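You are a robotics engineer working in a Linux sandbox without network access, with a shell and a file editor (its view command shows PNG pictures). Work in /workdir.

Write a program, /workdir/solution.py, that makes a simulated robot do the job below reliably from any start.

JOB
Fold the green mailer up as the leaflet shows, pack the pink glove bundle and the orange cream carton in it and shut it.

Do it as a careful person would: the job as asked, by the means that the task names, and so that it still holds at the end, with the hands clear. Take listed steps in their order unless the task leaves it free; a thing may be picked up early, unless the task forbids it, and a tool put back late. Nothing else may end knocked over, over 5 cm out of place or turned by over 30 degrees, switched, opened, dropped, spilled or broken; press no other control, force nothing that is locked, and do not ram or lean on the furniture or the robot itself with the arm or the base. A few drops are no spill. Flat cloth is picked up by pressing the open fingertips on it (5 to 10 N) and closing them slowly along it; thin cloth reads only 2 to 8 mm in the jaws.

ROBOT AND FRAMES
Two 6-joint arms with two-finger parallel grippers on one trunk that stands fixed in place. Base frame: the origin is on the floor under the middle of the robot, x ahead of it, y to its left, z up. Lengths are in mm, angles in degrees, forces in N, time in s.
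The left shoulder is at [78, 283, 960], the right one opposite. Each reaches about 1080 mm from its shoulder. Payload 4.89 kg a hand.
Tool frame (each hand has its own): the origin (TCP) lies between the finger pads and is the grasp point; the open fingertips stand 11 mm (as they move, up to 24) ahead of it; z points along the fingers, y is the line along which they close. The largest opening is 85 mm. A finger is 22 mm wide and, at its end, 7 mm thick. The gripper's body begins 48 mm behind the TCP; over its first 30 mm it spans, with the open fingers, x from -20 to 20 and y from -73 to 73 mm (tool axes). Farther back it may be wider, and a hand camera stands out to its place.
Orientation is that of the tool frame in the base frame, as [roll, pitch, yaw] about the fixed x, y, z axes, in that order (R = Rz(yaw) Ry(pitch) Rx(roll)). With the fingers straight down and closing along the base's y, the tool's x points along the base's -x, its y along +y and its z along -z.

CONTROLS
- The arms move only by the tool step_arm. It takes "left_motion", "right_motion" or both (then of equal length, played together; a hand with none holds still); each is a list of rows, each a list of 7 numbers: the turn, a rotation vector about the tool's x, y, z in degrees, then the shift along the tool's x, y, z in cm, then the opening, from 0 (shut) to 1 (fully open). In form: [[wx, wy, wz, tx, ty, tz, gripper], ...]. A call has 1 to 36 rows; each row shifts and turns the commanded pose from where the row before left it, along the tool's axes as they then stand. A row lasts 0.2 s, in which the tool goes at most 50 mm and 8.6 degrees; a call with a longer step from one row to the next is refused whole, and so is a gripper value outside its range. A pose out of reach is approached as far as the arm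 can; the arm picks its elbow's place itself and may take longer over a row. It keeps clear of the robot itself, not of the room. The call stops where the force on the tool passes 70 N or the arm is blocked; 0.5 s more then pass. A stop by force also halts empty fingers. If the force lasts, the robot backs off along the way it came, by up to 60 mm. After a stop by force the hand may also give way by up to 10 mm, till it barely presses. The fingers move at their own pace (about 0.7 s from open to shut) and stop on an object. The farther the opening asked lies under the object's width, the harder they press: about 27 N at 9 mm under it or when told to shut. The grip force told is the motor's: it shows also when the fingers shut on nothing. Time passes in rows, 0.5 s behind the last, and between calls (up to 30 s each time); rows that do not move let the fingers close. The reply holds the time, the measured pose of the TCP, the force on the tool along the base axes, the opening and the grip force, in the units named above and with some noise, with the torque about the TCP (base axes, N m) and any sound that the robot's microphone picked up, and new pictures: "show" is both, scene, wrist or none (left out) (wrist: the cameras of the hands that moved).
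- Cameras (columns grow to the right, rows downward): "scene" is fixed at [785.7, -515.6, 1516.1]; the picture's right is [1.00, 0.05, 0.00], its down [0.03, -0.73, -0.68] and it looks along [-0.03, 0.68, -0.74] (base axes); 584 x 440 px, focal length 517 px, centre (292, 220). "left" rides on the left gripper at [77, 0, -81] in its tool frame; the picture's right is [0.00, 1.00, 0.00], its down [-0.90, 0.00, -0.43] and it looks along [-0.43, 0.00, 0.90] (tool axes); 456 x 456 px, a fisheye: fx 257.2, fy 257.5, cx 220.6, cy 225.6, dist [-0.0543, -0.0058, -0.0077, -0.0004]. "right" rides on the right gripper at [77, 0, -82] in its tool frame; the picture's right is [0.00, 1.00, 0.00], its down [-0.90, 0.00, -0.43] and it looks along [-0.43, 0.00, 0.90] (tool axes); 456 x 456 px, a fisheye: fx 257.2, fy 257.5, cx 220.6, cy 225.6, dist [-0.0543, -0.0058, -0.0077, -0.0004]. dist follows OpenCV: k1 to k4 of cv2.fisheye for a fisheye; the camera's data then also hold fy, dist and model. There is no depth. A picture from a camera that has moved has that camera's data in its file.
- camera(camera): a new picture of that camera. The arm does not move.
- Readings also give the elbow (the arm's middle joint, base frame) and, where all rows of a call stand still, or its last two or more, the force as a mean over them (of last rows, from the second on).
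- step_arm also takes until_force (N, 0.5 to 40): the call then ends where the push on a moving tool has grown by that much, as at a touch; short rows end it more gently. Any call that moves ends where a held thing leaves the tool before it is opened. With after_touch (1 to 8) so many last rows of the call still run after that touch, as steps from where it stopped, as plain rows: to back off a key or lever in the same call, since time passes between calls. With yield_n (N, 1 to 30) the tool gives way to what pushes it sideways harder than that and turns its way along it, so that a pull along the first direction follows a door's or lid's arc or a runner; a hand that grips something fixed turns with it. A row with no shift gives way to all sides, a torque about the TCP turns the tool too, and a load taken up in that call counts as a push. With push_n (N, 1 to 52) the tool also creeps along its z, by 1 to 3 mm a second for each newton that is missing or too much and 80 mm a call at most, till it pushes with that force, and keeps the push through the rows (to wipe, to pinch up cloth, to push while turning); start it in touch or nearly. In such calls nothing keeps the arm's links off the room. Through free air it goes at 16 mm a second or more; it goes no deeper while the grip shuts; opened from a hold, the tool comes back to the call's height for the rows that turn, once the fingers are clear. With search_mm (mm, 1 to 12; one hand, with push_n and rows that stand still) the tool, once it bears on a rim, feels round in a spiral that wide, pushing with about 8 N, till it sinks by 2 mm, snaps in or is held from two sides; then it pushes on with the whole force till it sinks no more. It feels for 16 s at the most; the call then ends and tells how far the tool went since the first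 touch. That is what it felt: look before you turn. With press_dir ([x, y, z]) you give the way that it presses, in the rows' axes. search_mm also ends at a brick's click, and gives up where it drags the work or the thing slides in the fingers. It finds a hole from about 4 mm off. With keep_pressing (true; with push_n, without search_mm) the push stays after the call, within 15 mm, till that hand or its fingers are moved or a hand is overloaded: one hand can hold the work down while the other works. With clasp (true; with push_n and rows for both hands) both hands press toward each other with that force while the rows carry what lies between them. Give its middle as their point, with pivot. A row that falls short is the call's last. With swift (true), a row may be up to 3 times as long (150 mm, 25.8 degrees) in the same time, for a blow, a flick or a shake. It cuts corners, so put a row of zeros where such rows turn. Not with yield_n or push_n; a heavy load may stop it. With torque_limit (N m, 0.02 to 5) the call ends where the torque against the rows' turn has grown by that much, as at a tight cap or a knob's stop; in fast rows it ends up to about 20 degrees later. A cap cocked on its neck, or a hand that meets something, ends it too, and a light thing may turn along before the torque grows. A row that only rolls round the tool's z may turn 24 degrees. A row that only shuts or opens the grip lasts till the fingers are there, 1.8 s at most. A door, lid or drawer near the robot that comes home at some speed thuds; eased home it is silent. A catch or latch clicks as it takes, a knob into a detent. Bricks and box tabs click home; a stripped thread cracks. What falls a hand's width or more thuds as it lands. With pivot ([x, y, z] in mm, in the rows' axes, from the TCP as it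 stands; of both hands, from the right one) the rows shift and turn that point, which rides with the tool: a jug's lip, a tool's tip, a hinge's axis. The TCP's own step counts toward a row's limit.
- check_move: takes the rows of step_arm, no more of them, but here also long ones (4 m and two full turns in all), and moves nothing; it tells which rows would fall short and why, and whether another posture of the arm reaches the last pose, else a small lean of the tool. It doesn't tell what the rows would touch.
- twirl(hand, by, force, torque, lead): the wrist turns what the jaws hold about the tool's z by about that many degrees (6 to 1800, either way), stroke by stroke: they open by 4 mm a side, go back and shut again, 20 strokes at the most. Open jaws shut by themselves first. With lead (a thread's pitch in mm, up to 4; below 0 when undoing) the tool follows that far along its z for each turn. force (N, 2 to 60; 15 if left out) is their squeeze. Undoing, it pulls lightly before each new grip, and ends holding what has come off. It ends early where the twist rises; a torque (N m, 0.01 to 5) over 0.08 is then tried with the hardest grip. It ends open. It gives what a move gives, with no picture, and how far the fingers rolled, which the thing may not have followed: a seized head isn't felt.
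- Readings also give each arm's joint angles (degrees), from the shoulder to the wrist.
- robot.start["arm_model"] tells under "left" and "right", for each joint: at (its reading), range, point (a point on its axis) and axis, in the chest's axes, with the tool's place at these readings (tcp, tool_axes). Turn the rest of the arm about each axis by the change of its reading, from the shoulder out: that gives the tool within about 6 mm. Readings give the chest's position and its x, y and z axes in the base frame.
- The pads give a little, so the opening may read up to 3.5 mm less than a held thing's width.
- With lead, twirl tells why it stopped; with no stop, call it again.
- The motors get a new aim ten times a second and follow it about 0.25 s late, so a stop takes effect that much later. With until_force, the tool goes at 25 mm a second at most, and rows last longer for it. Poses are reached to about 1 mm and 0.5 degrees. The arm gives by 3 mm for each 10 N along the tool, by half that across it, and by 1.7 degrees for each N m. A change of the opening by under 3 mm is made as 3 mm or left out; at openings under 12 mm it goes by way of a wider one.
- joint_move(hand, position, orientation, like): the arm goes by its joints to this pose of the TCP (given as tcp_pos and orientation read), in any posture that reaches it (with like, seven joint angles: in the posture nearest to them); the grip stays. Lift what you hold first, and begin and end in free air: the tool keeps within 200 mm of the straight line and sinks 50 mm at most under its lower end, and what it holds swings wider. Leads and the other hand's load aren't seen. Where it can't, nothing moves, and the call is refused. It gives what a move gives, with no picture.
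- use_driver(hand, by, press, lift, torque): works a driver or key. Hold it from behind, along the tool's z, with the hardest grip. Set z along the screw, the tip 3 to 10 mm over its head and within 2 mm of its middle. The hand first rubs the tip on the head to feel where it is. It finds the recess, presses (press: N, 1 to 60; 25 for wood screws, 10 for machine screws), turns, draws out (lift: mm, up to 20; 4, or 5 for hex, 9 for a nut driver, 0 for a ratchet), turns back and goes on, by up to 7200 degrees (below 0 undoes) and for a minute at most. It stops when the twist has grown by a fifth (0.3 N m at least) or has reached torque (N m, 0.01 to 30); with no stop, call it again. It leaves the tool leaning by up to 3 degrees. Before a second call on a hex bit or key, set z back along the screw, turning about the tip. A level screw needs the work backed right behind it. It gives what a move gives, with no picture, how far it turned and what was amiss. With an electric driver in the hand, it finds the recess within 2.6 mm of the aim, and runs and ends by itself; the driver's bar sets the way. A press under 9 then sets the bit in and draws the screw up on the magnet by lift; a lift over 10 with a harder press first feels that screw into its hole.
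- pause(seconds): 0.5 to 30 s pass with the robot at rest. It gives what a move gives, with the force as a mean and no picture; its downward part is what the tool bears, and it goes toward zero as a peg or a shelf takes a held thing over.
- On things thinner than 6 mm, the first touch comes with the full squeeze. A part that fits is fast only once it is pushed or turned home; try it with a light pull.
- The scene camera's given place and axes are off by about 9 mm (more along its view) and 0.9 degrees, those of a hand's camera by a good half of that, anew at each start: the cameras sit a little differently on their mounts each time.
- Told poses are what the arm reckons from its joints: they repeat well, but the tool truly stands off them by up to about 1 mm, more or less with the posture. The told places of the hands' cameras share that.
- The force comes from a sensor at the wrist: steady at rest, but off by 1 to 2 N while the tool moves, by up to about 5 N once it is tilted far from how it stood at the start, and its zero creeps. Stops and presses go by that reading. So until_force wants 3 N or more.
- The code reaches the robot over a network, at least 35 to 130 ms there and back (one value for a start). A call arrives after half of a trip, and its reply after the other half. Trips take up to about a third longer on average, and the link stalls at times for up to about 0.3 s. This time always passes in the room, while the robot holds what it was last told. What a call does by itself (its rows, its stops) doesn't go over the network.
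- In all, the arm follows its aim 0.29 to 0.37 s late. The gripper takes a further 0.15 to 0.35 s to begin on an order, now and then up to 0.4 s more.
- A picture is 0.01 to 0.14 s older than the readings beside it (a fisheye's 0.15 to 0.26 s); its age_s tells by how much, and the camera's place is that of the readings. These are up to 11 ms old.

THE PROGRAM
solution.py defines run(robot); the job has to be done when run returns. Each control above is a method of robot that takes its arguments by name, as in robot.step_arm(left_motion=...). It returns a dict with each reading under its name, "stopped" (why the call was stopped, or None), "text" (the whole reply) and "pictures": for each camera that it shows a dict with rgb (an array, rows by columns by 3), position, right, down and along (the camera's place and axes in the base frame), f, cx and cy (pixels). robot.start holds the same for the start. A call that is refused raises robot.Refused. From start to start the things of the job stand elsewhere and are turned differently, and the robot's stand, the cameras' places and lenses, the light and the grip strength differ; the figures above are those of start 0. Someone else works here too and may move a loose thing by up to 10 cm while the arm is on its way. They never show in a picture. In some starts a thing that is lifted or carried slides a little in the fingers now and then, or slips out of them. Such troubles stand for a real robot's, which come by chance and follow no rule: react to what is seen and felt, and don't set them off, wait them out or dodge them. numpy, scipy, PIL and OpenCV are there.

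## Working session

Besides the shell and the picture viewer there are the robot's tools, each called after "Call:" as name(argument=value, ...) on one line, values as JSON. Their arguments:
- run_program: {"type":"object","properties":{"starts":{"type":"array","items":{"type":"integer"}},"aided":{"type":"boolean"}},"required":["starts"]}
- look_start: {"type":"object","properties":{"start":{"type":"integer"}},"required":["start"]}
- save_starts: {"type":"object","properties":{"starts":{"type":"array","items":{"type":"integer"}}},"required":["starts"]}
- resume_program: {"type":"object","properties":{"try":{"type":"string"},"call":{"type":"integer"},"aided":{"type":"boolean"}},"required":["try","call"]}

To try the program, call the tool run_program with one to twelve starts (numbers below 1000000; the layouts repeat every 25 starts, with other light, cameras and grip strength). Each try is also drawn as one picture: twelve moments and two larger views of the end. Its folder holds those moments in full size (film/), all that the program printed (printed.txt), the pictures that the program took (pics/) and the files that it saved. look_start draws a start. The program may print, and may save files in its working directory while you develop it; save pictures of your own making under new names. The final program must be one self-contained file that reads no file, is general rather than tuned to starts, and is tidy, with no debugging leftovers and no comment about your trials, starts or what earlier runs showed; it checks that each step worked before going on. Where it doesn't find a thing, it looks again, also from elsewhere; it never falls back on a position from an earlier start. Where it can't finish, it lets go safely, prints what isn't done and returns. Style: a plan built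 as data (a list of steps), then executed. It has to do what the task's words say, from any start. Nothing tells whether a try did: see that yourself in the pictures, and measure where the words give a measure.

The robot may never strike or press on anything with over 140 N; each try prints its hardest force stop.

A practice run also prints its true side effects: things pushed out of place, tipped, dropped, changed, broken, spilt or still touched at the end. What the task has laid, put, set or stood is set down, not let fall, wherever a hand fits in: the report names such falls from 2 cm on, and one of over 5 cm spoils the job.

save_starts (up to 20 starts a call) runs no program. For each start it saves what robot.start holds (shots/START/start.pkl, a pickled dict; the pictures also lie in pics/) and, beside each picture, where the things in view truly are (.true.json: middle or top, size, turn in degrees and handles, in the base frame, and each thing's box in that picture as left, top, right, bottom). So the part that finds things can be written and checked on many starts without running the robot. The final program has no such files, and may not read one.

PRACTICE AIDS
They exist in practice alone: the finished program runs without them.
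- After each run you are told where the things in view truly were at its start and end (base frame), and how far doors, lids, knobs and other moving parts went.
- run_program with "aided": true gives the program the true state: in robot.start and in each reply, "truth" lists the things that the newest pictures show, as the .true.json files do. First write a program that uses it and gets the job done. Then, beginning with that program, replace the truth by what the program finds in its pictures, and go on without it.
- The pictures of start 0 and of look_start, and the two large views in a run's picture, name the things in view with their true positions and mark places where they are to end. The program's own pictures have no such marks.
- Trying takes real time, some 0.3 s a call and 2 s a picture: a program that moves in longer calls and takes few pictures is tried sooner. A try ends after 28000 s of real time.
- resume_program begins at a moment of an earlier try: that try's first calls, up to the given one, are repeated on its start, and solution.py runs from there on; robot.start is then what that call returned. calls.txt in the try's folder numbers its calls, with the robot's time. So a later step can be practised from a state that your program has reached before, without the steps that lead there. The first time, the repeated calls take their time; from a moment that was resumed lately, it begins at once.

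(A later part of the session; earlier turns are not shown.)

```bash
cd /workdir; ls; wc -l src/* dev/*
```

```text
__pycache__
bak
dev
pics
runs
shots
solution.py
src
start0
tmp
    94 src/10_geometry.py
    77 src/20_model.py
   257 src/30_vision.py
   172 src/40_motion.py
   185 src/50_bench.py
   281 src/60_steps.py
   162 src/70_packing.py
    52 dev/aid.py
     3 dev/build.sh
    18 dev/cam.py
  1228 dev/core.py
    11 dev/e1.py
    28 dev/e2.py
    40 dev/e3.py
    26 dev/e4.py
    30 dev/e5.py
    36 dev/e6.py
    30 dev/fits.py
    21 dev/handmodel.py
     3 dev/lg.sh
    94 dev/lib0.py
    15 dev/mont.py
   165 dev/sim.py
     4 dev/snap.py
    22 dev/vis.py
     8 dev/x1.py
     2 dev/x2.py
    67 dev/x2_roll.py
  3131 total
```

```bash
cd /workdir; cat src/10_geometry.py src/20_model.py src/30_vision.py
```

```text
"""Fold a roll-end mailer from its flat blank, pack the two goods in it and shut it.

Lengths are in mm, angles in degrees and poses are 4 x 4 matrices. The mailer's frame lies on the
table under the middle of its floor, with x toward the lid, y to the left and z up.
"""
import re

import cv2
import numpy as np
from scipy.optimize import least_squares
from scipy.spatial.transform import Rotation

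X, Y, Z = np.eye(3)
SIDE = {"left": 1, "right": -1}
OTHER = {"left": "right", "right": "left"}


class Failed(Exception):
    """A step did not come out as it should."""


# ---------------------------------------------------------------- geometry

def unit(vector):
    vector = np.asarray(vector, float)
    return vector / (np.linalg.norm(vector, axis=-1, keepdims=True) + 1e-12)


def cos(angle):
    return np.cos(np.radians(angle))


def sin(angle):
    return np.sin(np.radians(angle))


def bearing(vector):
    return np.degrees(np.arctan2(vector[1], vector[0]))


def heading(angle):
    return np.array([cos(angle), sin(angle), 0.0])


def wrapped(angle, period=360):
    return (angle + period / 2) % period - period / 2


def frame(axes, origin):
    pose = np.eye(4)
    pose[:3, :3], pose[:3, 3] = axes, origin
    return pose


def shift(vector):
    return frame(np.eye(3), vector)


def spin(axis, angle):
    return cv2.Rodrigues(np.radians(angle) * np.asarray(axis, float))[0]


def turn(axis, angle, about=(0, 0, 0)):
    axes = spin(axis, angle)
    return frame(axes, about - axes @ np.asarray(about, float))


def inverse(pose):
    return frame(pose[:3, :3].T, -pose[:3, :3].T @ pose[:3, 3])


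def moved(pose, points):
    return np.asarray(points, float) @ pose[:3, :3].T + pose[:3, 3]


def twist(a, b):
    """The rotation vector from pose a to pose b, in a's axes."""
    return Rotation.from_matrix(a[:3, :3].T @ b[:3, :3]).as_rotvec(degrees=True)


def blend(a, b, share):
    return frame(a[:3, :3] @ spin(twist(a, b), share), a[:3, 3] + share * (b[:3, 3] - a[:3, 3]))


def gap(a, b):
    """The distance and the angle between two poses."""
    return np.linalg.norm(a[:3, 3] - b[:3, 3]), np.linalg.norm(twist(a, b))


def steps(start, end, size):
    """Even steps of at most that size, without the start and with the end."""
    return np.linspace(start, end, 1 + max(1, int(np.ceil(abs(end - start) / size))))[1:]


# ---------------------------------------------------------------- the mailer's shape

CARD = 2.7          # thickness of the board; creases turn about its middle
HALF_DEPTH = 56.5   # from the middle of the floor to the creases of the front and the back wall
HALF_WIDTH = 88.3   # and to the creases of the side walls
WALL = 63.0         # height of the walls


class Panel:
    """A stiff piece of the blank as it lies flat: its outline and the crease it hangs on."""

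    def __init__(self, outline, parent=None, crease=(0, 0), outward=X):
        self.parent = parent
        self.crease = np.array([*crease, CARD / 2])
        self.outward = outward
        self.axis = np.cross(outward, Z)
        corners = np.array(outline, float)
        if cv2.contourArea(corners.astype(np.float32), oriented=True) < 0:
            corners = corners[::-1]
        rim, marks, normals = [], [], []
        for a, b in zip(corners, np.roll(corners, -1, axis=0)):
            count = int(np.ceil(np.linalg.norm(b - a) / 5))
            rim += [a + (b - a) * i / count for i in range(0, count, 3)]
            marks += [a + (b - a) * (i + 0.5) / count for i in range(count)]
            normals += [unit([b[1] - a[1], a[0] - b[0]])] * count
        self.rim, self.marks, self.normals = (np.pad(v, ((0, 0), (0, 1))) for v in (rim, marks, normals))


def blank_panels():
    """All panels by name, each after its parent."""
    def both_y(half):
        return half + [(x, -y) for x, y in reversed(half)]

    def both_x(half):
        return half + [(-x, y) for x, y in reversed(half)]

    d, w, rim = HALF_DEPTH, HALF_WIDTH, HALF_DEPTH + WALL
    flap = [(229.1, 72.5), (265.3, 72.3), (273.5, 70.1), (280.5, 65), (285, 57.5), (285.8, 48.8)]
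    ear = [(60, 85), (117.4, 85), (115.6, 112), (101.4, 137), (63, 137), (60, 133)]
    wing = [(121.5, 77), (126.7, 92.9), (134.2, 104.1), (146.7, 116.2), (168.4, 130.8), (203.9, 130.7), (222.9, 77)]
    panels = {
        "floor": Panel(both_y([(-d, w), (d, w)])),
        "front wall": Panel(both_y([(9 - rim, 3), (-rim, 9), (-rim, 85), (-d, 85)]), "floor", (-d, 0), -X),
        "back wall": Panel(both_y([(d, 85), (rim, 85)]), "floor", (d, 0), X),
        "lid": Panel(both_y([(rim, 77), (229.1, 77)]), "back wall", (rim, 0), X),
        "tuck flap": Panel(both_y(flap), "lid", (229.1, 0), X),
    }
    for side, s in SIDE.items():
        for name, parent, crease, outline in (
                ("front ear", "front wall", (-d, 85), [(-x, y) for x, y in ear]),
                ("back ear", "back wall", (d, 85), ear),
                ("lid wing", "lid", (rim, 77), wing),
                ("outer wall", "floor", (0, w), both_x([(57.9, w), (57.9, 151.4)])),
                ("wall top", f"{side} outer wall", (0, 151.4), both_x([(54, 151.4), (53.8, 158.1)])),
                ("inner wall", f"{side} wall top", (0, 158.1), both_x([(53.8, 158.1), (50.8, 218.6)]))):
            panels[f"{side} {name}"] = Panel(np.multiply(outline, (1, s)), parent, np.multiply(crease, (1, s)), s * Y)
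    return panels


PANELS = blank_panels()


def mailer_frame(state):
    return frame(spin(Z, state["yaw"]), (state["x"], state["y"], state["z"]))


def panel_frames(state):
    """For each panel, the pose that takes it from the flat blank to its place in the room."""
    frames = {}
    for name, panel in PANELS.items():
        if panel.parent is None:
            frames[name] = mailer_frame(state)
        else:
            frames[name] = frames[panel.parent] @ turn(panel.axis, state[name], panel.crease)
    return frames


# ---------------------------------------------------------------- seeing

MOUNT = ("right", "down", "along", "pitch", "pan", "roll")  # the ways a camera can be off its told place


def mount_spread(camera):
    spread = (6, 6, 12, 0.8, 0.8, 0.8) if camera == "scene" else (4, 4, 7, 0.5, 0.5, 0.5)
    return {f"{camera} {way}": size for way, size in zip(MOUNT, spread)}


class View:
    """One picture with its camera. A state holds the mailer's pose and folds and the cameras' errors."""

    def __init__(self, camera, picture):
        self.camera = camera
        self.rgb = np.asarray(picture["rgb"], np.float32)
        self.told = frame(np.transpose([picture[k] for k in MOUNT[:3]]), picture["position"])
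        self.focal = np.array([picture["f"], picture.get("fy", picture["f"])])
        self.centre = np.array([picture["cx"], picture["cy"]]) - 0.5
        self.fisheye = picture.get("dist")
        red, green, blue = np.moveaxis(cv2.GaussianBlur(self.rgb, (0, 0), 0.8), 2, 0)
        self.greenness = np.minimum(green - red, 1.3 * (green - blue)) / (green + 15) - 0.12
        self.green = self.greenness > 0
        self.blue = (blue > 1.5 * red + 5) & (blue > 1.2 * green)
        self.table = (red > green) & (green > np.maximum(blue, 0.7 * red)) & (red - blue > 0.2 * red + 8) & (red > 60)
        self.evidence = self.green.astype(np.float32) - np.where(self.table, 1, 0.2) * ~self.green

    def pose(self, state):
        error = [state[f"{self.camera} {way}"] for way in MOUNT]
        return self.told @ frame(spin(error[3:], 1), error[:3])

    def lens(self, angle):
        """How far from the centre, in focal lengths, a ray at this angle (radians) is drawn."""
        if self.fisheye is None:
            return np.tan(np.minimum(angle, 1.3))
        angle = np.minimum(angle, 1.4)
        return angle * np.polyval([*self.fisheye[::-1], 1], angle ** 2)

    def project(self, state, points):
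        seen = moved(inverse(self.pose(state)), points)
        angle = np.arctan2(np.hypot(seen[..., 0], seen[..., 1]), seen[..., 2])
        return self.centre + self.focal * unit(seen[..., :2]) * self.lens(angle)[..., None]

    def on_level(self, state, pixels, height):
        """Where the rays through these pixels meet a level plane."""
        offset = (np.asarray(pixels, float) - self.centre) / self.focal
        angles = np.linspace(0, 1.3, 400)
        angle = np.interp(np.linalg.norm(offset, axis=-1, keepdims=True), self.lens(angles), angles)
        pose = self.pose(state)
        rays = np.concatenate([unit(offset) * np.sin(angle), np.cos(angle)], axis=-1) @ pose[:3, :3].T
        return pose[:3, 3] + rays * (height - pose[2, 3]) / np.minimum(rays[..., 2:], -0.05)

    def sample(self, image, pixels):
        pixels = np.asarray(pixels, np.float32)
        return cv2.remap(image.astype(np.float32), pixels[..., 0], pixels[..., 1], cv2.INTER_LINEAR)

    def silhouette(self, state):
        mask = np.zeros(self.green.shape, np.uint8)
        rims = [moved(pose, PANELS[name].rim + Z * CARD / 2) for name, pose in panel_frames(state).items()]
        pixels = np.round(16 * self.project(state, np.vstack(rims))).astype(np.int32)
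        for rim in np.split(pixels, np.cumsum([len(rim) for rim in rims])[:-1]):
            cv2.fillPoly(mask, [rim], 1, shift=4)
        return mask

    def support(self, state):
        """Green pixels inside the model's silhouette, less those that are surely not the mailer."""
        return float(self.evidence[self.silhouette(state) > 0].sum())

    def borders(self, inside, pixels, normals, reach):
        """Along each normal, the nearest place where the signed map `inside` ends.

        Gives whether there is one, how far out it lies, and whether bare table lies beyond it.
        """
        along = np.arange(-reach - 4, reach + 4.1, 0.5)
        lines = pixels[:, None] + along[:, None] * normals[:, None]
        within = self.sample(inside, lines) > 0
        ends = within[:, 8:-8] & ~within[:, 9:-7] & within[:, 4:-12] & ~within[:, 13:-3]
        index = 8 + np.argmin(np.where(ends, abs(along[8:-8]), np.inf), axis=1)
        rows = np.arange(len(pixels))
        colours = self.sample(self.rgb, lines)[rows[:, None], index[:, None] + np.arange(-5, 7)]
        inner, outer = colours[:, :2].mean(axis=1), colours[:, -2:].mean(axis=1)
        contrast = inner - outer
        share = np.einsum("nkc,nc->nk", colours - outer[:, None], contrast) / (1 + (contrast ** 2).sum(axis=1))[:, None]
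        offset = along[index] - 1.75 + 0.5 * share[:, 2:-2].sum(axis=1)
        found = ends.any(axis=1) & (abs(offset - along[index]) < 2)
        return found, offset, self.sample(self.table, lines)[rows, index + 6] > 0.5

    def outline(self, state, reach):
        """Pair points on the model's silhouette with the border of the green nearest to them."""
        parts, eye = [], self.pose(state)[:3, 3]
        for number, (name, pose) in enumerate(panel_frames(state).items()):
            upper = (eye - pose[:3, 3]) @ pose[:3, 2] > CARD / 2    # only the faces are green, not the cut edges
            marks, outward = PANELS[name].marks + upper * CARD * Z, PANELS[name].normals
            pixels, ahead, out = self.project(state, moved(pose, [marks, marks + np.cross(Z, outward), marks + outward]))
            normals = unit((ahead - pixels)[:, ::-1] * (1, -1))
            normals *= np.sign(np.sum(normals * (out - pixels), axis=1))[:, None]
            parts.append((np.full(len(marks), number), marks, pixels, normals))
        numbers, marks, pixels, normals = (np.concatenate(part) for part in zip(*parts))
        beyond = pixels[:, None] + np.array([2.5, 4, 5.5])[:, None] * normals[:, None]
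        free = self.sample(self.silhouette(state), beyond).max(axis=1) < 0.3
        found, offset, on_table = self.borders(self.greenness, pixels, normals, reach)
        use = free & found & (on_table | (offset > -1.5))  # green that ends early may only be hidden by a hand
        return numbers[use], marks[use], (pixels + offset[:, None] * normals)[use], normals[use]

    def misfit(self, state):
        """The share of the silhouette's area that the picture clearly contradicts."""
        mask = self.silhouette(state)
        _, blobs = cv2.connectedComponents(self.green.astype(np.uint8))
        own = self.green & np.isin(blobs, np.unique(blobs[mask > 0]))
        distance = cv2.distanceTransform(1 - mask, cv2.DIST_L2, 3)
        spilt = own & (distance > 2) & (distance < 25)
        bare = self.table & (cv2.erode(mask, np.ones((5, 5), np.uint8)) > 0)
        return (spilt.sum() + bare.sum() + 1) / ((own & (mask > 0)).sum() + 1)


def refined(views, state, spread, reaches=(8, 5, 3, 2)):
    """Fit the entries of the state that `spread` names (with how far off each may be) to the outlines."""
    names = list(spread)
    start, sizes = np.array([state[n] for n in names], float), np.array([spread[n] for n in names], float)

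    def state_at(change):
        return {**state, **dict(zip(names, start + change * sizes))}

    def residuals(change, pairs, scale):
        trial = state_at(change)
        frames = np.array(list(panel_frames(trial).values()))
        parts = [change]
        for view, (numbers, marks, pixels, normals) in zip(views, pairs):
            points = np.einsum("nij,nj->ni", frames[numbers, :3, :3], marks) + frames[numbers, :3, 3]
            miss = np.sum((view.project(trial, points) - pixels) * normals, axis=1)
            parts.append(np.sign(miss) * scale * np.sqrt(np.log1p((miss / scale) ** 2)))
        return np.concatenate(parts)

    change = np.zeros(len(names))
    for reach in reaches:
        pairs = [view.outline(state_at(change), reach) for view in views]
        change = least_squares(residuals, change, args=(pairs, reach / 3), diff_step=None, max_nfev=6).x
    return state_at(change)


def improved(score, state, strides, scales=(1, 0.5, 0.25)):
    """Step the named entries of the state while the score grows, with ever shorter strides."""
    best = score(state)
    for scale in scales:
        better = True
        while better:
            better = False
            for name, stride in strides.items():
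                for sign in (1, -1):
                    trial = {**state, name: state[name] + sign * scale * stride}
                    if (value := score(trial)) > best + 2:
                        state, best, better = trial, value, True
                        break
    return state


def climbed(views, state, strides):
    """Coarse search for the silhouettes that cover the green best."""
    return improved(lambda trial: sum(view.support(trial) for view in views), state, strides)


def searched(view, state):
    """Find the mailer, folded as the state says, anywhere in one picture."""
    count, _, stats, middles = cv2.connectedComponentsWithStats(view.green.astype(np.uint8))
    if count < 2 or stats[1:, cv2.CC_STAT_AREA].max() < 800:
        raise Failed("the mailer is not in sight")
    middle = view.on_level(state, middles[1 + stats[1:, cv2.CC_STAT_AREA].argmax()], state["z"])
    trials = []
    for yaw in range(-180, 180, 15):
        trial = {**state, "x": middle[0], "y": middle[1], "yaw": yaw}
        drawn = view.on_level(state, np.argwhere(view.silhouette(trial)).mean(axis=0)[::-1], state["z"])
        trial["x"], trial["y"], _ = 2 * middle - drawn
        trials.append(trial)
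    trials.sort(key=view.support)
    return max((climbed([view], trial, {"x": 12, "y": 12, "yaw": 6}) for trial in trials[-3:]), key=view.support)


def table_edge(views, state):
    """A frame on the table's edge nearest to the robot, with x into the table."""
    cell, middle = 3, np.array([state["x"], state["y"], state["z"]])
    span = np.arange(-390, 391, cell)
    grid = np.stack([*np.meshgrid(span, span), np.zeros((len(span),) * 2)], axis=-1)
    votes = 0
    for view in views:
        warmth = cv2.GaussianBlur(view.rgb[..., 0] - view.rgb[..., 2], (0, 0), 1)
        top = view.table & (warmth > 0.62 * np.percentile(warmth[view.table], 70))
        votes = votes + view.sample(top, view.project(state, middle + grid))
    top = cv2.morphologyEx((votes > 1.5).astype(np.uint8), cv2.MORPH_OPEN, np.ones((3, 3), np.uint8))
    points = grid[(top > 0) & (np.linalg.norm(grid, axis=-1) < span[-1])]
    best = (0,)
    for angle in bearing(middle) + np.arange(-75, 76):
        profile = np.histogram(points @ heading(angle), span)[0]
        rise = np.convolve(profile, [1] * 5 + [-3] * 5, "same")[:len(span) // 2 + 10]
        best = max(best, (rise.max(), angle, span[rise.argmax()]))
    if best[0] < 250:
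        raise Failed("the table's edge is not in sight")
    return frame(spin(Z, best[1]), middle + best[2] * heading(best[1]))


def tray_points(view, state):
    """Points round the blue tray."""
    count, blobs = cv2.connectedComponents(view.blue.astype(np.uint8))
    beside = cv2.dilate(view.table.astype(np.uint8), np.ones((7, 7), np.uint8)) > 0
    if count < 2:
        raise Failed("the tray is not in sight")
    number = 1 + np.bincount(blobs[beside], minlength=count)[1:].argmax()
    return view.on_level(state, np.argwhere(blobs == number)[::10, ::-1], state["z"] + 5)


class Good:
    """A flat thing to be packed. Its frame lies in the middle of its underside, with x along its length."""

    def __init__(self, name, size, colour):
        self.name, self.colour = name, colour
        self.length, self.width, self.height = size
        ticks = np.linspace(-0.5, 0.5, 5)
        self.points = np.array([(x, y, z) for x in ticks for y in ticks for z in (0, 1)]) * size

    def pixels(self, view):
        red, green, blue = np.moveaxis(cv2.GaussianBlur(view.rgb, (0, 0), 1), 2, 0)
        redness, yellowness = (red - green) / (red + 10), (green - blue) / (red + 10)
        if self.colour == "pink":
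            mask = (redness > 0.08) & (yellowness < -0.01) & (red > 0.95 * blue) & (red > 35)
        else:
            wood = np.median(np.r_[redness[view.table], 0.2])
            mask = (redness > wood + 0.1) & (yellowness > 0.1) & (red > 50)
        mask = cv2.morphologyEx(mask.astype(np.uint8), cv2.MORPH_OPEN, np.ones((3, 3), np.uint8))
        return cv2.morphologyEx(mask, cv2.MORPH_CLOSE, np.ones((9, 9), np.uint8))

    def silhouette(self, view, state, pose):
        hull = cv2.convexHull(np.round(16 * view.project(state, moved(pose, self.points))).astype(np.int32))
        return cv2.fillConvexPoly(np.zeros(view.green.shape, np.uint8), hull, 1, shift=4) > 0

    def found(self, view, state, level):
        """Its pose if it lies flat at this height, and the share of it that the picture bears out."""
        def pose(place):
            return frame(spin(Z, place["yaw"]), (place["x"], place["y"], level))

        best = None, 0
        outlines, _ = cv2.findContours(self.pixels(view), cv2.RETR_EXTERNAL, cv2.CHAIN_APPROX_NONE)
        for outline in sorted(outlines, key=cv2.contourArea)[-3:]:
            blob = cv2.fillConvexPoly(np.zeros(view.green.shape, np.uint8), cv2.convexHull(outline), 1) > 0
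            evidence = np.where(blob, 1, np.where(view.blue | view.green, -1, -0.2))
            rim = view.on_level(state, outline[:, 0], level + self.height / 2)
            (x, y), (a, b), yaw = cv2.minAreaRect(rim[:, :2].astype(np.float32))
            place = improved(lambda trial: evidence[self.silhouette(view, state, pose(trial))].sum(),
                             {"x": x, "y": y, "yaw": yaw + 90 * (b > a)}, {"x": 1, "y": 1, "yaw": 1}, (4, 2, 1, 0.5))
            drawn = self.silhouette(view, state, pose(place))
            if (share := (drawn & blob).sum() / ((drawn | blob).sum() + 20)) > best[1]:
                best = pose(place), share
        return best


GLOVES = Good("pink glove bundle", (100, 52, 18), "pink")
CARTON = Good("orange cream carton", (110, 40, 19), "orange")
```

```bash
cd /workdir; cat src/40_motion.py
```

```text
# ---------------------------------------------------------------- moving

WIDE = 85.0                 # the largest opening
FINGER = (11.0, 7.5)        # half the width and the thickness of a finger


def tip_length(opening):
    """How far the fingertips stand ahead of the TCP; they swing on links."""
    return np.sqrt(57.5 ** 2 - (opening / 2 - 5.5) ** 2) - 33.0


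def pointing(azimuth, lean, roll=0):
    """Tool axes with the fingers `lean` off straight down toward `azimuth`; at roll 0 the camera is on top."""
    return spin(Z, azimuth) @ spin(Y, -lean) @ np.diag([1.0, -1, -1]) @ spin(Z, roll)


def tips_at(point, axes, opening=0):
    """The tool pose that has the middle of the fingertips at this point."""
    return frame(axes, point - tip_length(opening) * axes[:, 2])


def tips_on(point, normal, axes, opening=0):
    """The tool pose in which the fingertips just touch a plane, over this point of it."""
    bulk = abs(normal @ axes[:, :2]) @ (FINGER[0], FINGER[1] + opening / 2)
    return tips_at(point + bulk * normal, axes, opening)


def backed(pose, distance):
    return pose @ shift(-distance * Z)


def raised(pose, height):
    return shift(height * Z) @ pose


def subdivided(paths, pace, swing):
    """Fill in equally long lists of poses, so that no step is longer than `pace` or turns more than `swing`."""
    filled = [[path[0]] for path in paths]
    for i in range(1, len(paths[0])):
        size = max(max(np.divide(gap(path[i - 1], path[i]), (pace, swing))) for path in paths)
        for path, fine in zip(paths, filled):
            fine += [blend(path[i - 1], path[i], share) for share in steps(0, 1, 1 / max(size - 1e-6, 1))]
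    return filled


class Arm:
    """The kinematics of one arm, to tell beforehand whether it can follow a path."""

    def __init__(self, start, hand):
        model = start["arm_model"][hand]
        self.real = np.linalg.norm(model["axis"], axis=1) > 0.5
        self.rest, self.points, self.limits = (np.array(model[k])[self.real] for k in ("at", "point", "range"))
        self.axes = unit(model["axis"])[self.real]
        self.chest = frame(np.transpose(start["chest axes"]), start["chest position"])
        self.tool = frame(np.transpose(model["tool_axes"]), model["tcp"])
        self.base = moved(self.chest, self.points[0])

    def forward(self, joints):
        """The tool's pose, and each joint's point and axis."""
        pose, points, axes = self.chest, [], []
        for point, axis, angle in zip(self.points, self.axes, joints - self.rest):
            points.append(moved(pose, point))
            axes.append(pose[:3, :3] @ axis)
            pose = pose @ turn(axis, angle, point)
        return pose @ self.tool, np.array(points), np.array(axes)

    def follow(self, joints, path, margin=4):
        """The joint angles at the end of the path, or None if it leaves the arm's range."""
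        for goal in subdivided([path], 60, 15)[0]:
            for _ in range(12):
                pose, points, axes = self.forward(joints)
                error = np.r_[goal[:3, 3] - pose[:3, 3], 200 * pose[:3, :3] @ np.radians(twist(pose, goal))]
                if np.linalg.norm(error) < 1:
                    break
                slopes = np.c_[np.cross(axes, pose[:3, 3] - points), 200 * axes]
                change = np.degrees(np.linalg.solve(slopes @ slopes.T + 25 * np.eye(len(joints)), slopes @ error))
                joints = joints + change / max(1, abs(change).max() / 10)
            else:
                return None
            if (joints < self.limits[:, 0] + margin).any() or (joints > self.limits[:, 1] - margin).any():
                return None
        return joints


class Hands:
    """Both hands, moved through poses in the base frame."""

    def __init__(self, robot):
        self.robot, self.reply = robot, robot.start
        self.arms = {hand: Arm(robot.start, hand) for hand in SIDE}
        self.aim = {hand: self.pose(hand) for hand in SIDE}
        self.opening = dict.fromkeys(SIDE, WIDE)
        self.sunk = set()   # hands whose commanded pose has crept ahead in a press
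        self.heard = ""

    def pose(self, hand):
        axes = Rotation.from_euler("xyz", self.reply[f"{hand}_orientation"], degrees=True).as_matrix()
        return frame(axes, self.reply[f"{hand}_tcp_pos"])

    def force(self, hand):
        return np.array(self.reply[f"{hand}_ft_force"])

    def width(self, hand):
        return self.reply[f"{hand}_grip_width"]

    def holds(self, hand):
        return self.reply[f"{hand}_grasp_force"] > 6 and self.width(hand) > 1

    def can(self, hand, path):
        arm = self.arms[hand]
        return arm.follow(np.array(self.reply[f"{hand}_joint angles"])[arm.real], [self.aim[hand], *path]) is not None

    def move(self, paths, openings=None, pace=45, swing=8.4, rest=0, laden=False, **options):
        """Play the hands' paths together. Tells whether a touch that was asked for ended them."""
        self.opening.update(openings or {})
        self.sunk.update(paths if "push_n" in options else ())
        count = max(len(path) for path in paths.values())
        whole = [[self.aim[hand], *path] for hand, path in paths.items()]
        fine = subdivided([path + path[-1:] * (1 + count + rest - len(path)) for path in whole], pace, swing)
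        while len(fine[0]) > 1:
            pieces = {hand: path[:37] for hand, path in zip(paths, fine)}
            rows = {f"{hand}_motion": [
                np.r_[twist(a, b), (inverse(a) @ b)[:3, 3] / 10, self.opening[hand] / WIDE].round(6).tolist()
                for a, b in zip(piece, piece[1:])] for hand, piece in pieces.items()}
            self.reply = self.robot.step_arm(**rows, **options)
            self.heard += self.reply["text"]
            stopped = self.reply["stopped"]
            astray = any(max(gap(pieces[hand][-1], self.pose(hand))) > 15 for hand in set(pieces) - self.sunk)
            for hand, piece in pieces.items():
                self.aim[hand] = self.pose(hand) if stopped or astray or hand in self.sunk else piece[-1]
                if "push_n" not in options and piece[-1][2, 3] - piece[0][2, 3] > 25:
                    self.sunk.discard(hand)
            if stopped and "left the tool" in stopped and not laden:
                row = int(re.search(r"\d+|$", stopped).group() or 1)
                fine = subdivided([[self.aim[hand], *path[row:]] for hand, path in zip(paths, fine)], pace, swing)
            elif stopped and "until_force" in options:
                return True
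            elif stopped or astray:
                raise Failed(stopped or "a hand fell short of its aim")
            else:
                fine = [path[36:] for path in fine]
        return False

    def go(self, hand, path, opening=None, **options):
        return self.move({hand: path}, None if opening is None else {hand: opening}, **options)

    def grip(self, hand, opening):
        if opening != self.opening[hand]:
            self.go(hand, [], opening, rest=3)

    def press(self, hand, force, path=(), **options):
        """Push straight down with this force."""
        self.go(hand, list(path), push_n=force, press_dir=(-self.aim[hand][2, :3]).tolist(), **options)

    def route(self, hand, goal, height=0):
        """A path through free air, no lower than `height`, on which the wrist turns the way that it can."""
        start = self.aim[hand]
        up, over = (raised(pose, max(0, height - pose[2, 3])) for pose in (start, goal))
        middle = (up[:3, 3] + over[:3, 3]) / 2
        unwound = frame(pointing(bearing(self.arms[hand].base - middle), 0), middle)
        for path in ([up, over, goal], [up, unwound, over, goal]):
            if self.can(hand, path):
                return path
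        return None

    def travel(self, hand, goal, height=0, opening=None, **options):
        path = self.route(hand, goal, height)
        if path is None:
            raise Failed(f"the {hand} hand cannot reach its next place")
        self.go(hand, path, opening, **options)
```

```bash
cd /workdir; cat src/50_bench.py
```

```text
# ---------------------------------------------------------------- the workplace

PLACE = {"x": 10, "y": 10, "yaw": 4}
HANDLES = {     # the panel, the fingertips on its left half, and the hand's lean to that side
    "front wall": ("front wall", (-94, 30), 35),
    "lid": ("lid", (210, 48), 65),
    "lid corner": ("lid", (216, 45), 48),
    "tuck flap": ("tuck flap", (255, 15), 25),
}


class Bench:
    """The hands, and what is known of the mailer, the table and the cameras."""

    def __init__(self, robot):
        self.robot, self.hands = robot, Hands(robot)
        self.state = {"x": 0, "y": 0, "z": 750, "yaw": 0, **dict.fromkeys(PANELS, 0)}
        for camera in ("scene", *SIDE):
            self.state.update(dict.fromkeys(mount_spread(camera), 0))
        self.edge = None    # a frame on the table's near edge, with x into the table
        self.tray = None    # points of the tray
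        self.grasps = {}    # for a hand that pinches the mailer: the panel, and the tool's pose on the flat blank
        self.near = None    # the hand that is nearer to the blank
        self.laden = None   # the hand that carries one of the goods
        self.drawn = False  # whether the tray has been drawn nearer; it may not go farther than that

    @property
    def mailer(self):
        return mailer_frame(self.state)

    @property
    def tray_hand(self):
        return "right" if moved(inverse(self.edge), self.tray)[:, 1].mean() < 0 else "left"

    def rims(self):
        return np.vstack([moved(pose, PANELS[name].rim) for name, pose in panel_frames(self.state).items()])

    def beside(self, hand, height):
        return moved(self.mailer, (-20, SIDE[hand] * 220, height))

    def on_table(self, point):
        return True

    def in_box(self, pose):
        return (abs(moved(inverse(self.mailer), pose[:3, 3])[:2]) < (HALF_DEPTH, HALF_WIDTH)).all()

    def views(self, *cameras):
        return [View(camera, self.robot.camera(camera=camera)["pictures"][camera]) for camera in cameras]

    def measure(self, cameras, *folds):
        """Look where the mailer lies and how far these creases are folded. Tells how far it has moved."""
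        views = self.views("scene", *cameras)
        before = self.mailer
        spread = {**PLACE, **dict.fromkeys(folds, 15)}
        state = refined(views, climbed(views, self.state, dict.fromkeys(folds, 16)), spread)
        if misfit(views, state) > 0.02:
            again = climbed(views, searched(views[0], self.state), dict.fromkeys(folds, 16))
            state = min(state, refined(views, again, spread), key=lambda trial: misfit(views, trial))
        self.state = state
        self.note(views, folds)
        distance, angle = gap(before, self.mailer)
        return distance + 2 * angle

    def sighted(self, good, view):
        """The pose of one of the goods, on the tray or off it, and the share of it that this view bears out."""
        pose, share = good.found(view, self.state, self.state["z"])
        if pose is not None:
            drawn = good.silhouette(view, self.state, pose)
            around = (cv2.dilate(drawn.astype(np.uint8), np.ones((15, 15), np.uint8)) > 0) & ~drawn
            if view.blue[around].sum() > 0.3 * around.sum():
                return good.found(view, self.state, self.state["z"] + TRAY_FLOOR)
        return pose, share

    def note(self, views, folds):
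        pass

    def travel(self, hand, goal, height=0, opening=None):
        self.hands.travel(hand, goal, self.state["z"] + height, opening)

    def reaches(self, hand, path):
        route = self.hands.route(hand, path[0])
        return route is not None and self.hands.can(hand, route + path[1:])

    def look_at(self, hand, point):
        axes = pointing(bearing(point - self.hands.arms[hand].base), 25, 180)
        self.travel(hand, frame(axes, point - axes @ (LENS + 290 * GAZE)), opening=WIDE)

    def from_side(self, hand, lean, roll=90, slant=0):
        """Tool axes of a hand that reaches in from its own side of the mailer, with the camera toward the front.

        With a slant, it comes from nearer the front.
        """
        s = SIDE[hand]
        return pointing(self.state["yaw"] - s * (90 - slant), lean, s * roll)

    def against(self, panel, point, axes, folds=None, opening=0, toward=None):
        """The tool pose whose fingertips touch the outside of a panel, with the creases at these angles.

        With `toward`, only the finger that lies that way (in the mailer's frame) touches it.
        """
        pose = panel_frames({**self.state, **(folds or {})})[panel]
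        spot, normal = moved(pose, (*point, 0)), -pose[:3, 2]
        if toward is None:
            return tips_on(spot, normal, axes, opening)
        aside = axes[:, 1] * np.sign(axes[:, 1] @ self.mailer[:3, :3] @ toward) * (opening + FINGER[1]) / 2
        bulk = abs(normal @ axes[:, :2]) @ (FINGER[0], FINGER[1] / 2)
        return tips_at(spot + bulk * normal - aside, axes, opening)

    def hold_down(self, hand, point, axes, force, opening=0):
        """Press on this point of the mailer, and keep pressing."""
        pose = tips_on(moved(self.mailer, point), Z, axes, opening)
        self.travel(hand, raised(pose, 25), 120, opening)
        self.hands.go(hand, [raised(pose, 3)], pace=10)
        free = self.hands.force(hand)
        self.hands.press(hand, force, rest=6, keep_pressing=True)
        say(self, "holding", hand, (self.hands.pose(hand) - pose)[:3, 3])
        if (self.hands.force(hand) - free)[2] < force / 2 or abs(self.hands.pose(hand)[2, 3] - pose[2, 3]) > 5:
            raise Failed("the mailer is not held down")

    def hold_rim(self, hand):
        """Lay two fingertips on top of a side wall, which leaves the way free for the lid."""
        self.hold_down(hand, (-8, SIDE[hand] * 87, WALL + CARD), self.from_side(hand, 74, 0), 20, 60)

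    def lift_off(self, hand, height=100):
        self.hands.go(hand, [raised(self.hands.aim[hand], height)], pace=30, rest=1)

    def pinch(self, hand, handle, approach=True):
        """Take a panel by one of its free edges."""
        hands, s = self.hands, SIDE[hand]
        panel, (x, y), lean = HANDLES[handle]
        along = -PANELS[panel].outward * cos(lean) - s * Y * sin(lean)
        across = PANELS[panel].outward * sin(lean) - s * Y * cos(lean)
        grasp = tips_at(np.array([x, s * y, CARD / 2]), np.transpose([across, np.cross(along, across), along]))
        self.grasps[hand] = panel, grasp
        if approach:
            self.travel(hand, backed(self.carrying(hand), 90), 110, 50)
        hands.go(hand, [self.carrying(hand)], pace=20)
        hands.grip(hand, 0)
        say(self, "pinched", hand)
        if not 1 < hands.width(hand) < 6:
            raise Failed(f"the {panel} is not between the fingers")

    def carrying(self, hand, changes=None):
        """The pose of a pinching hand, were the mailer's state changed so."""
        panel, grasp = self.grasps[hand]
        return panel_frames({**self.state, **(changes or {})})[panel] @ grasp

    def bend(self, hand, folds, **options):
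        """Lead the pinched panel so that the creases come to these angles."""
        changes = {crease: angle - self.state[crease] for crease, angle in folds.items()}
        shares = steps(0, 1, 5 / max(1, *map(abs, changes.values())))
        path = [self.carrying(hand, {c: self.state[c] + share * changes[c] for c in folds}) for share in shares]
        self.hands.go(hand, path, **options)
        self.state.update(folds)

    def hold_upright(self, hand, handle):
        """Have this hand hold the front wall, or the lid with the back wall, just short of square."""
        panel = HANDLES[handle][0]
        if self.grasps.get(hand, [None])[0] != panel:
            self.free_hands()
            self.measure(SIDE, "front wall", "back wall")
            self.pinch(hand, handle)
            self.bend(hand, {"back wall" if panel == "lid" else panel: 87})
            self.measure(SIDE, "front wall", "back wall")

    def let_go(self, hand):
        self.hands.grip(hand, 40)
        self.hands.go(hand, [backed(self.hands.aim[hand], 100)], pace=25)
        del self.grasps[hand]

    def free_hands(self):
        for hand in list(self.grasps):
            self.let_go(hand)
            self.watch(hand)

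    def watch(self, hand):
        """Take a hand out to its own side, from where its camera sees the mailer."""
        goal = frame(self.from_side(hand, 50, 0), moved(self.mailer, (-10, SIDE[hand] * 170, 170)))
        self.travel(hand, goal, 150, WIDE)


def misfit(views, state):
    return np.median([view.misfit(state) for view in views])
```

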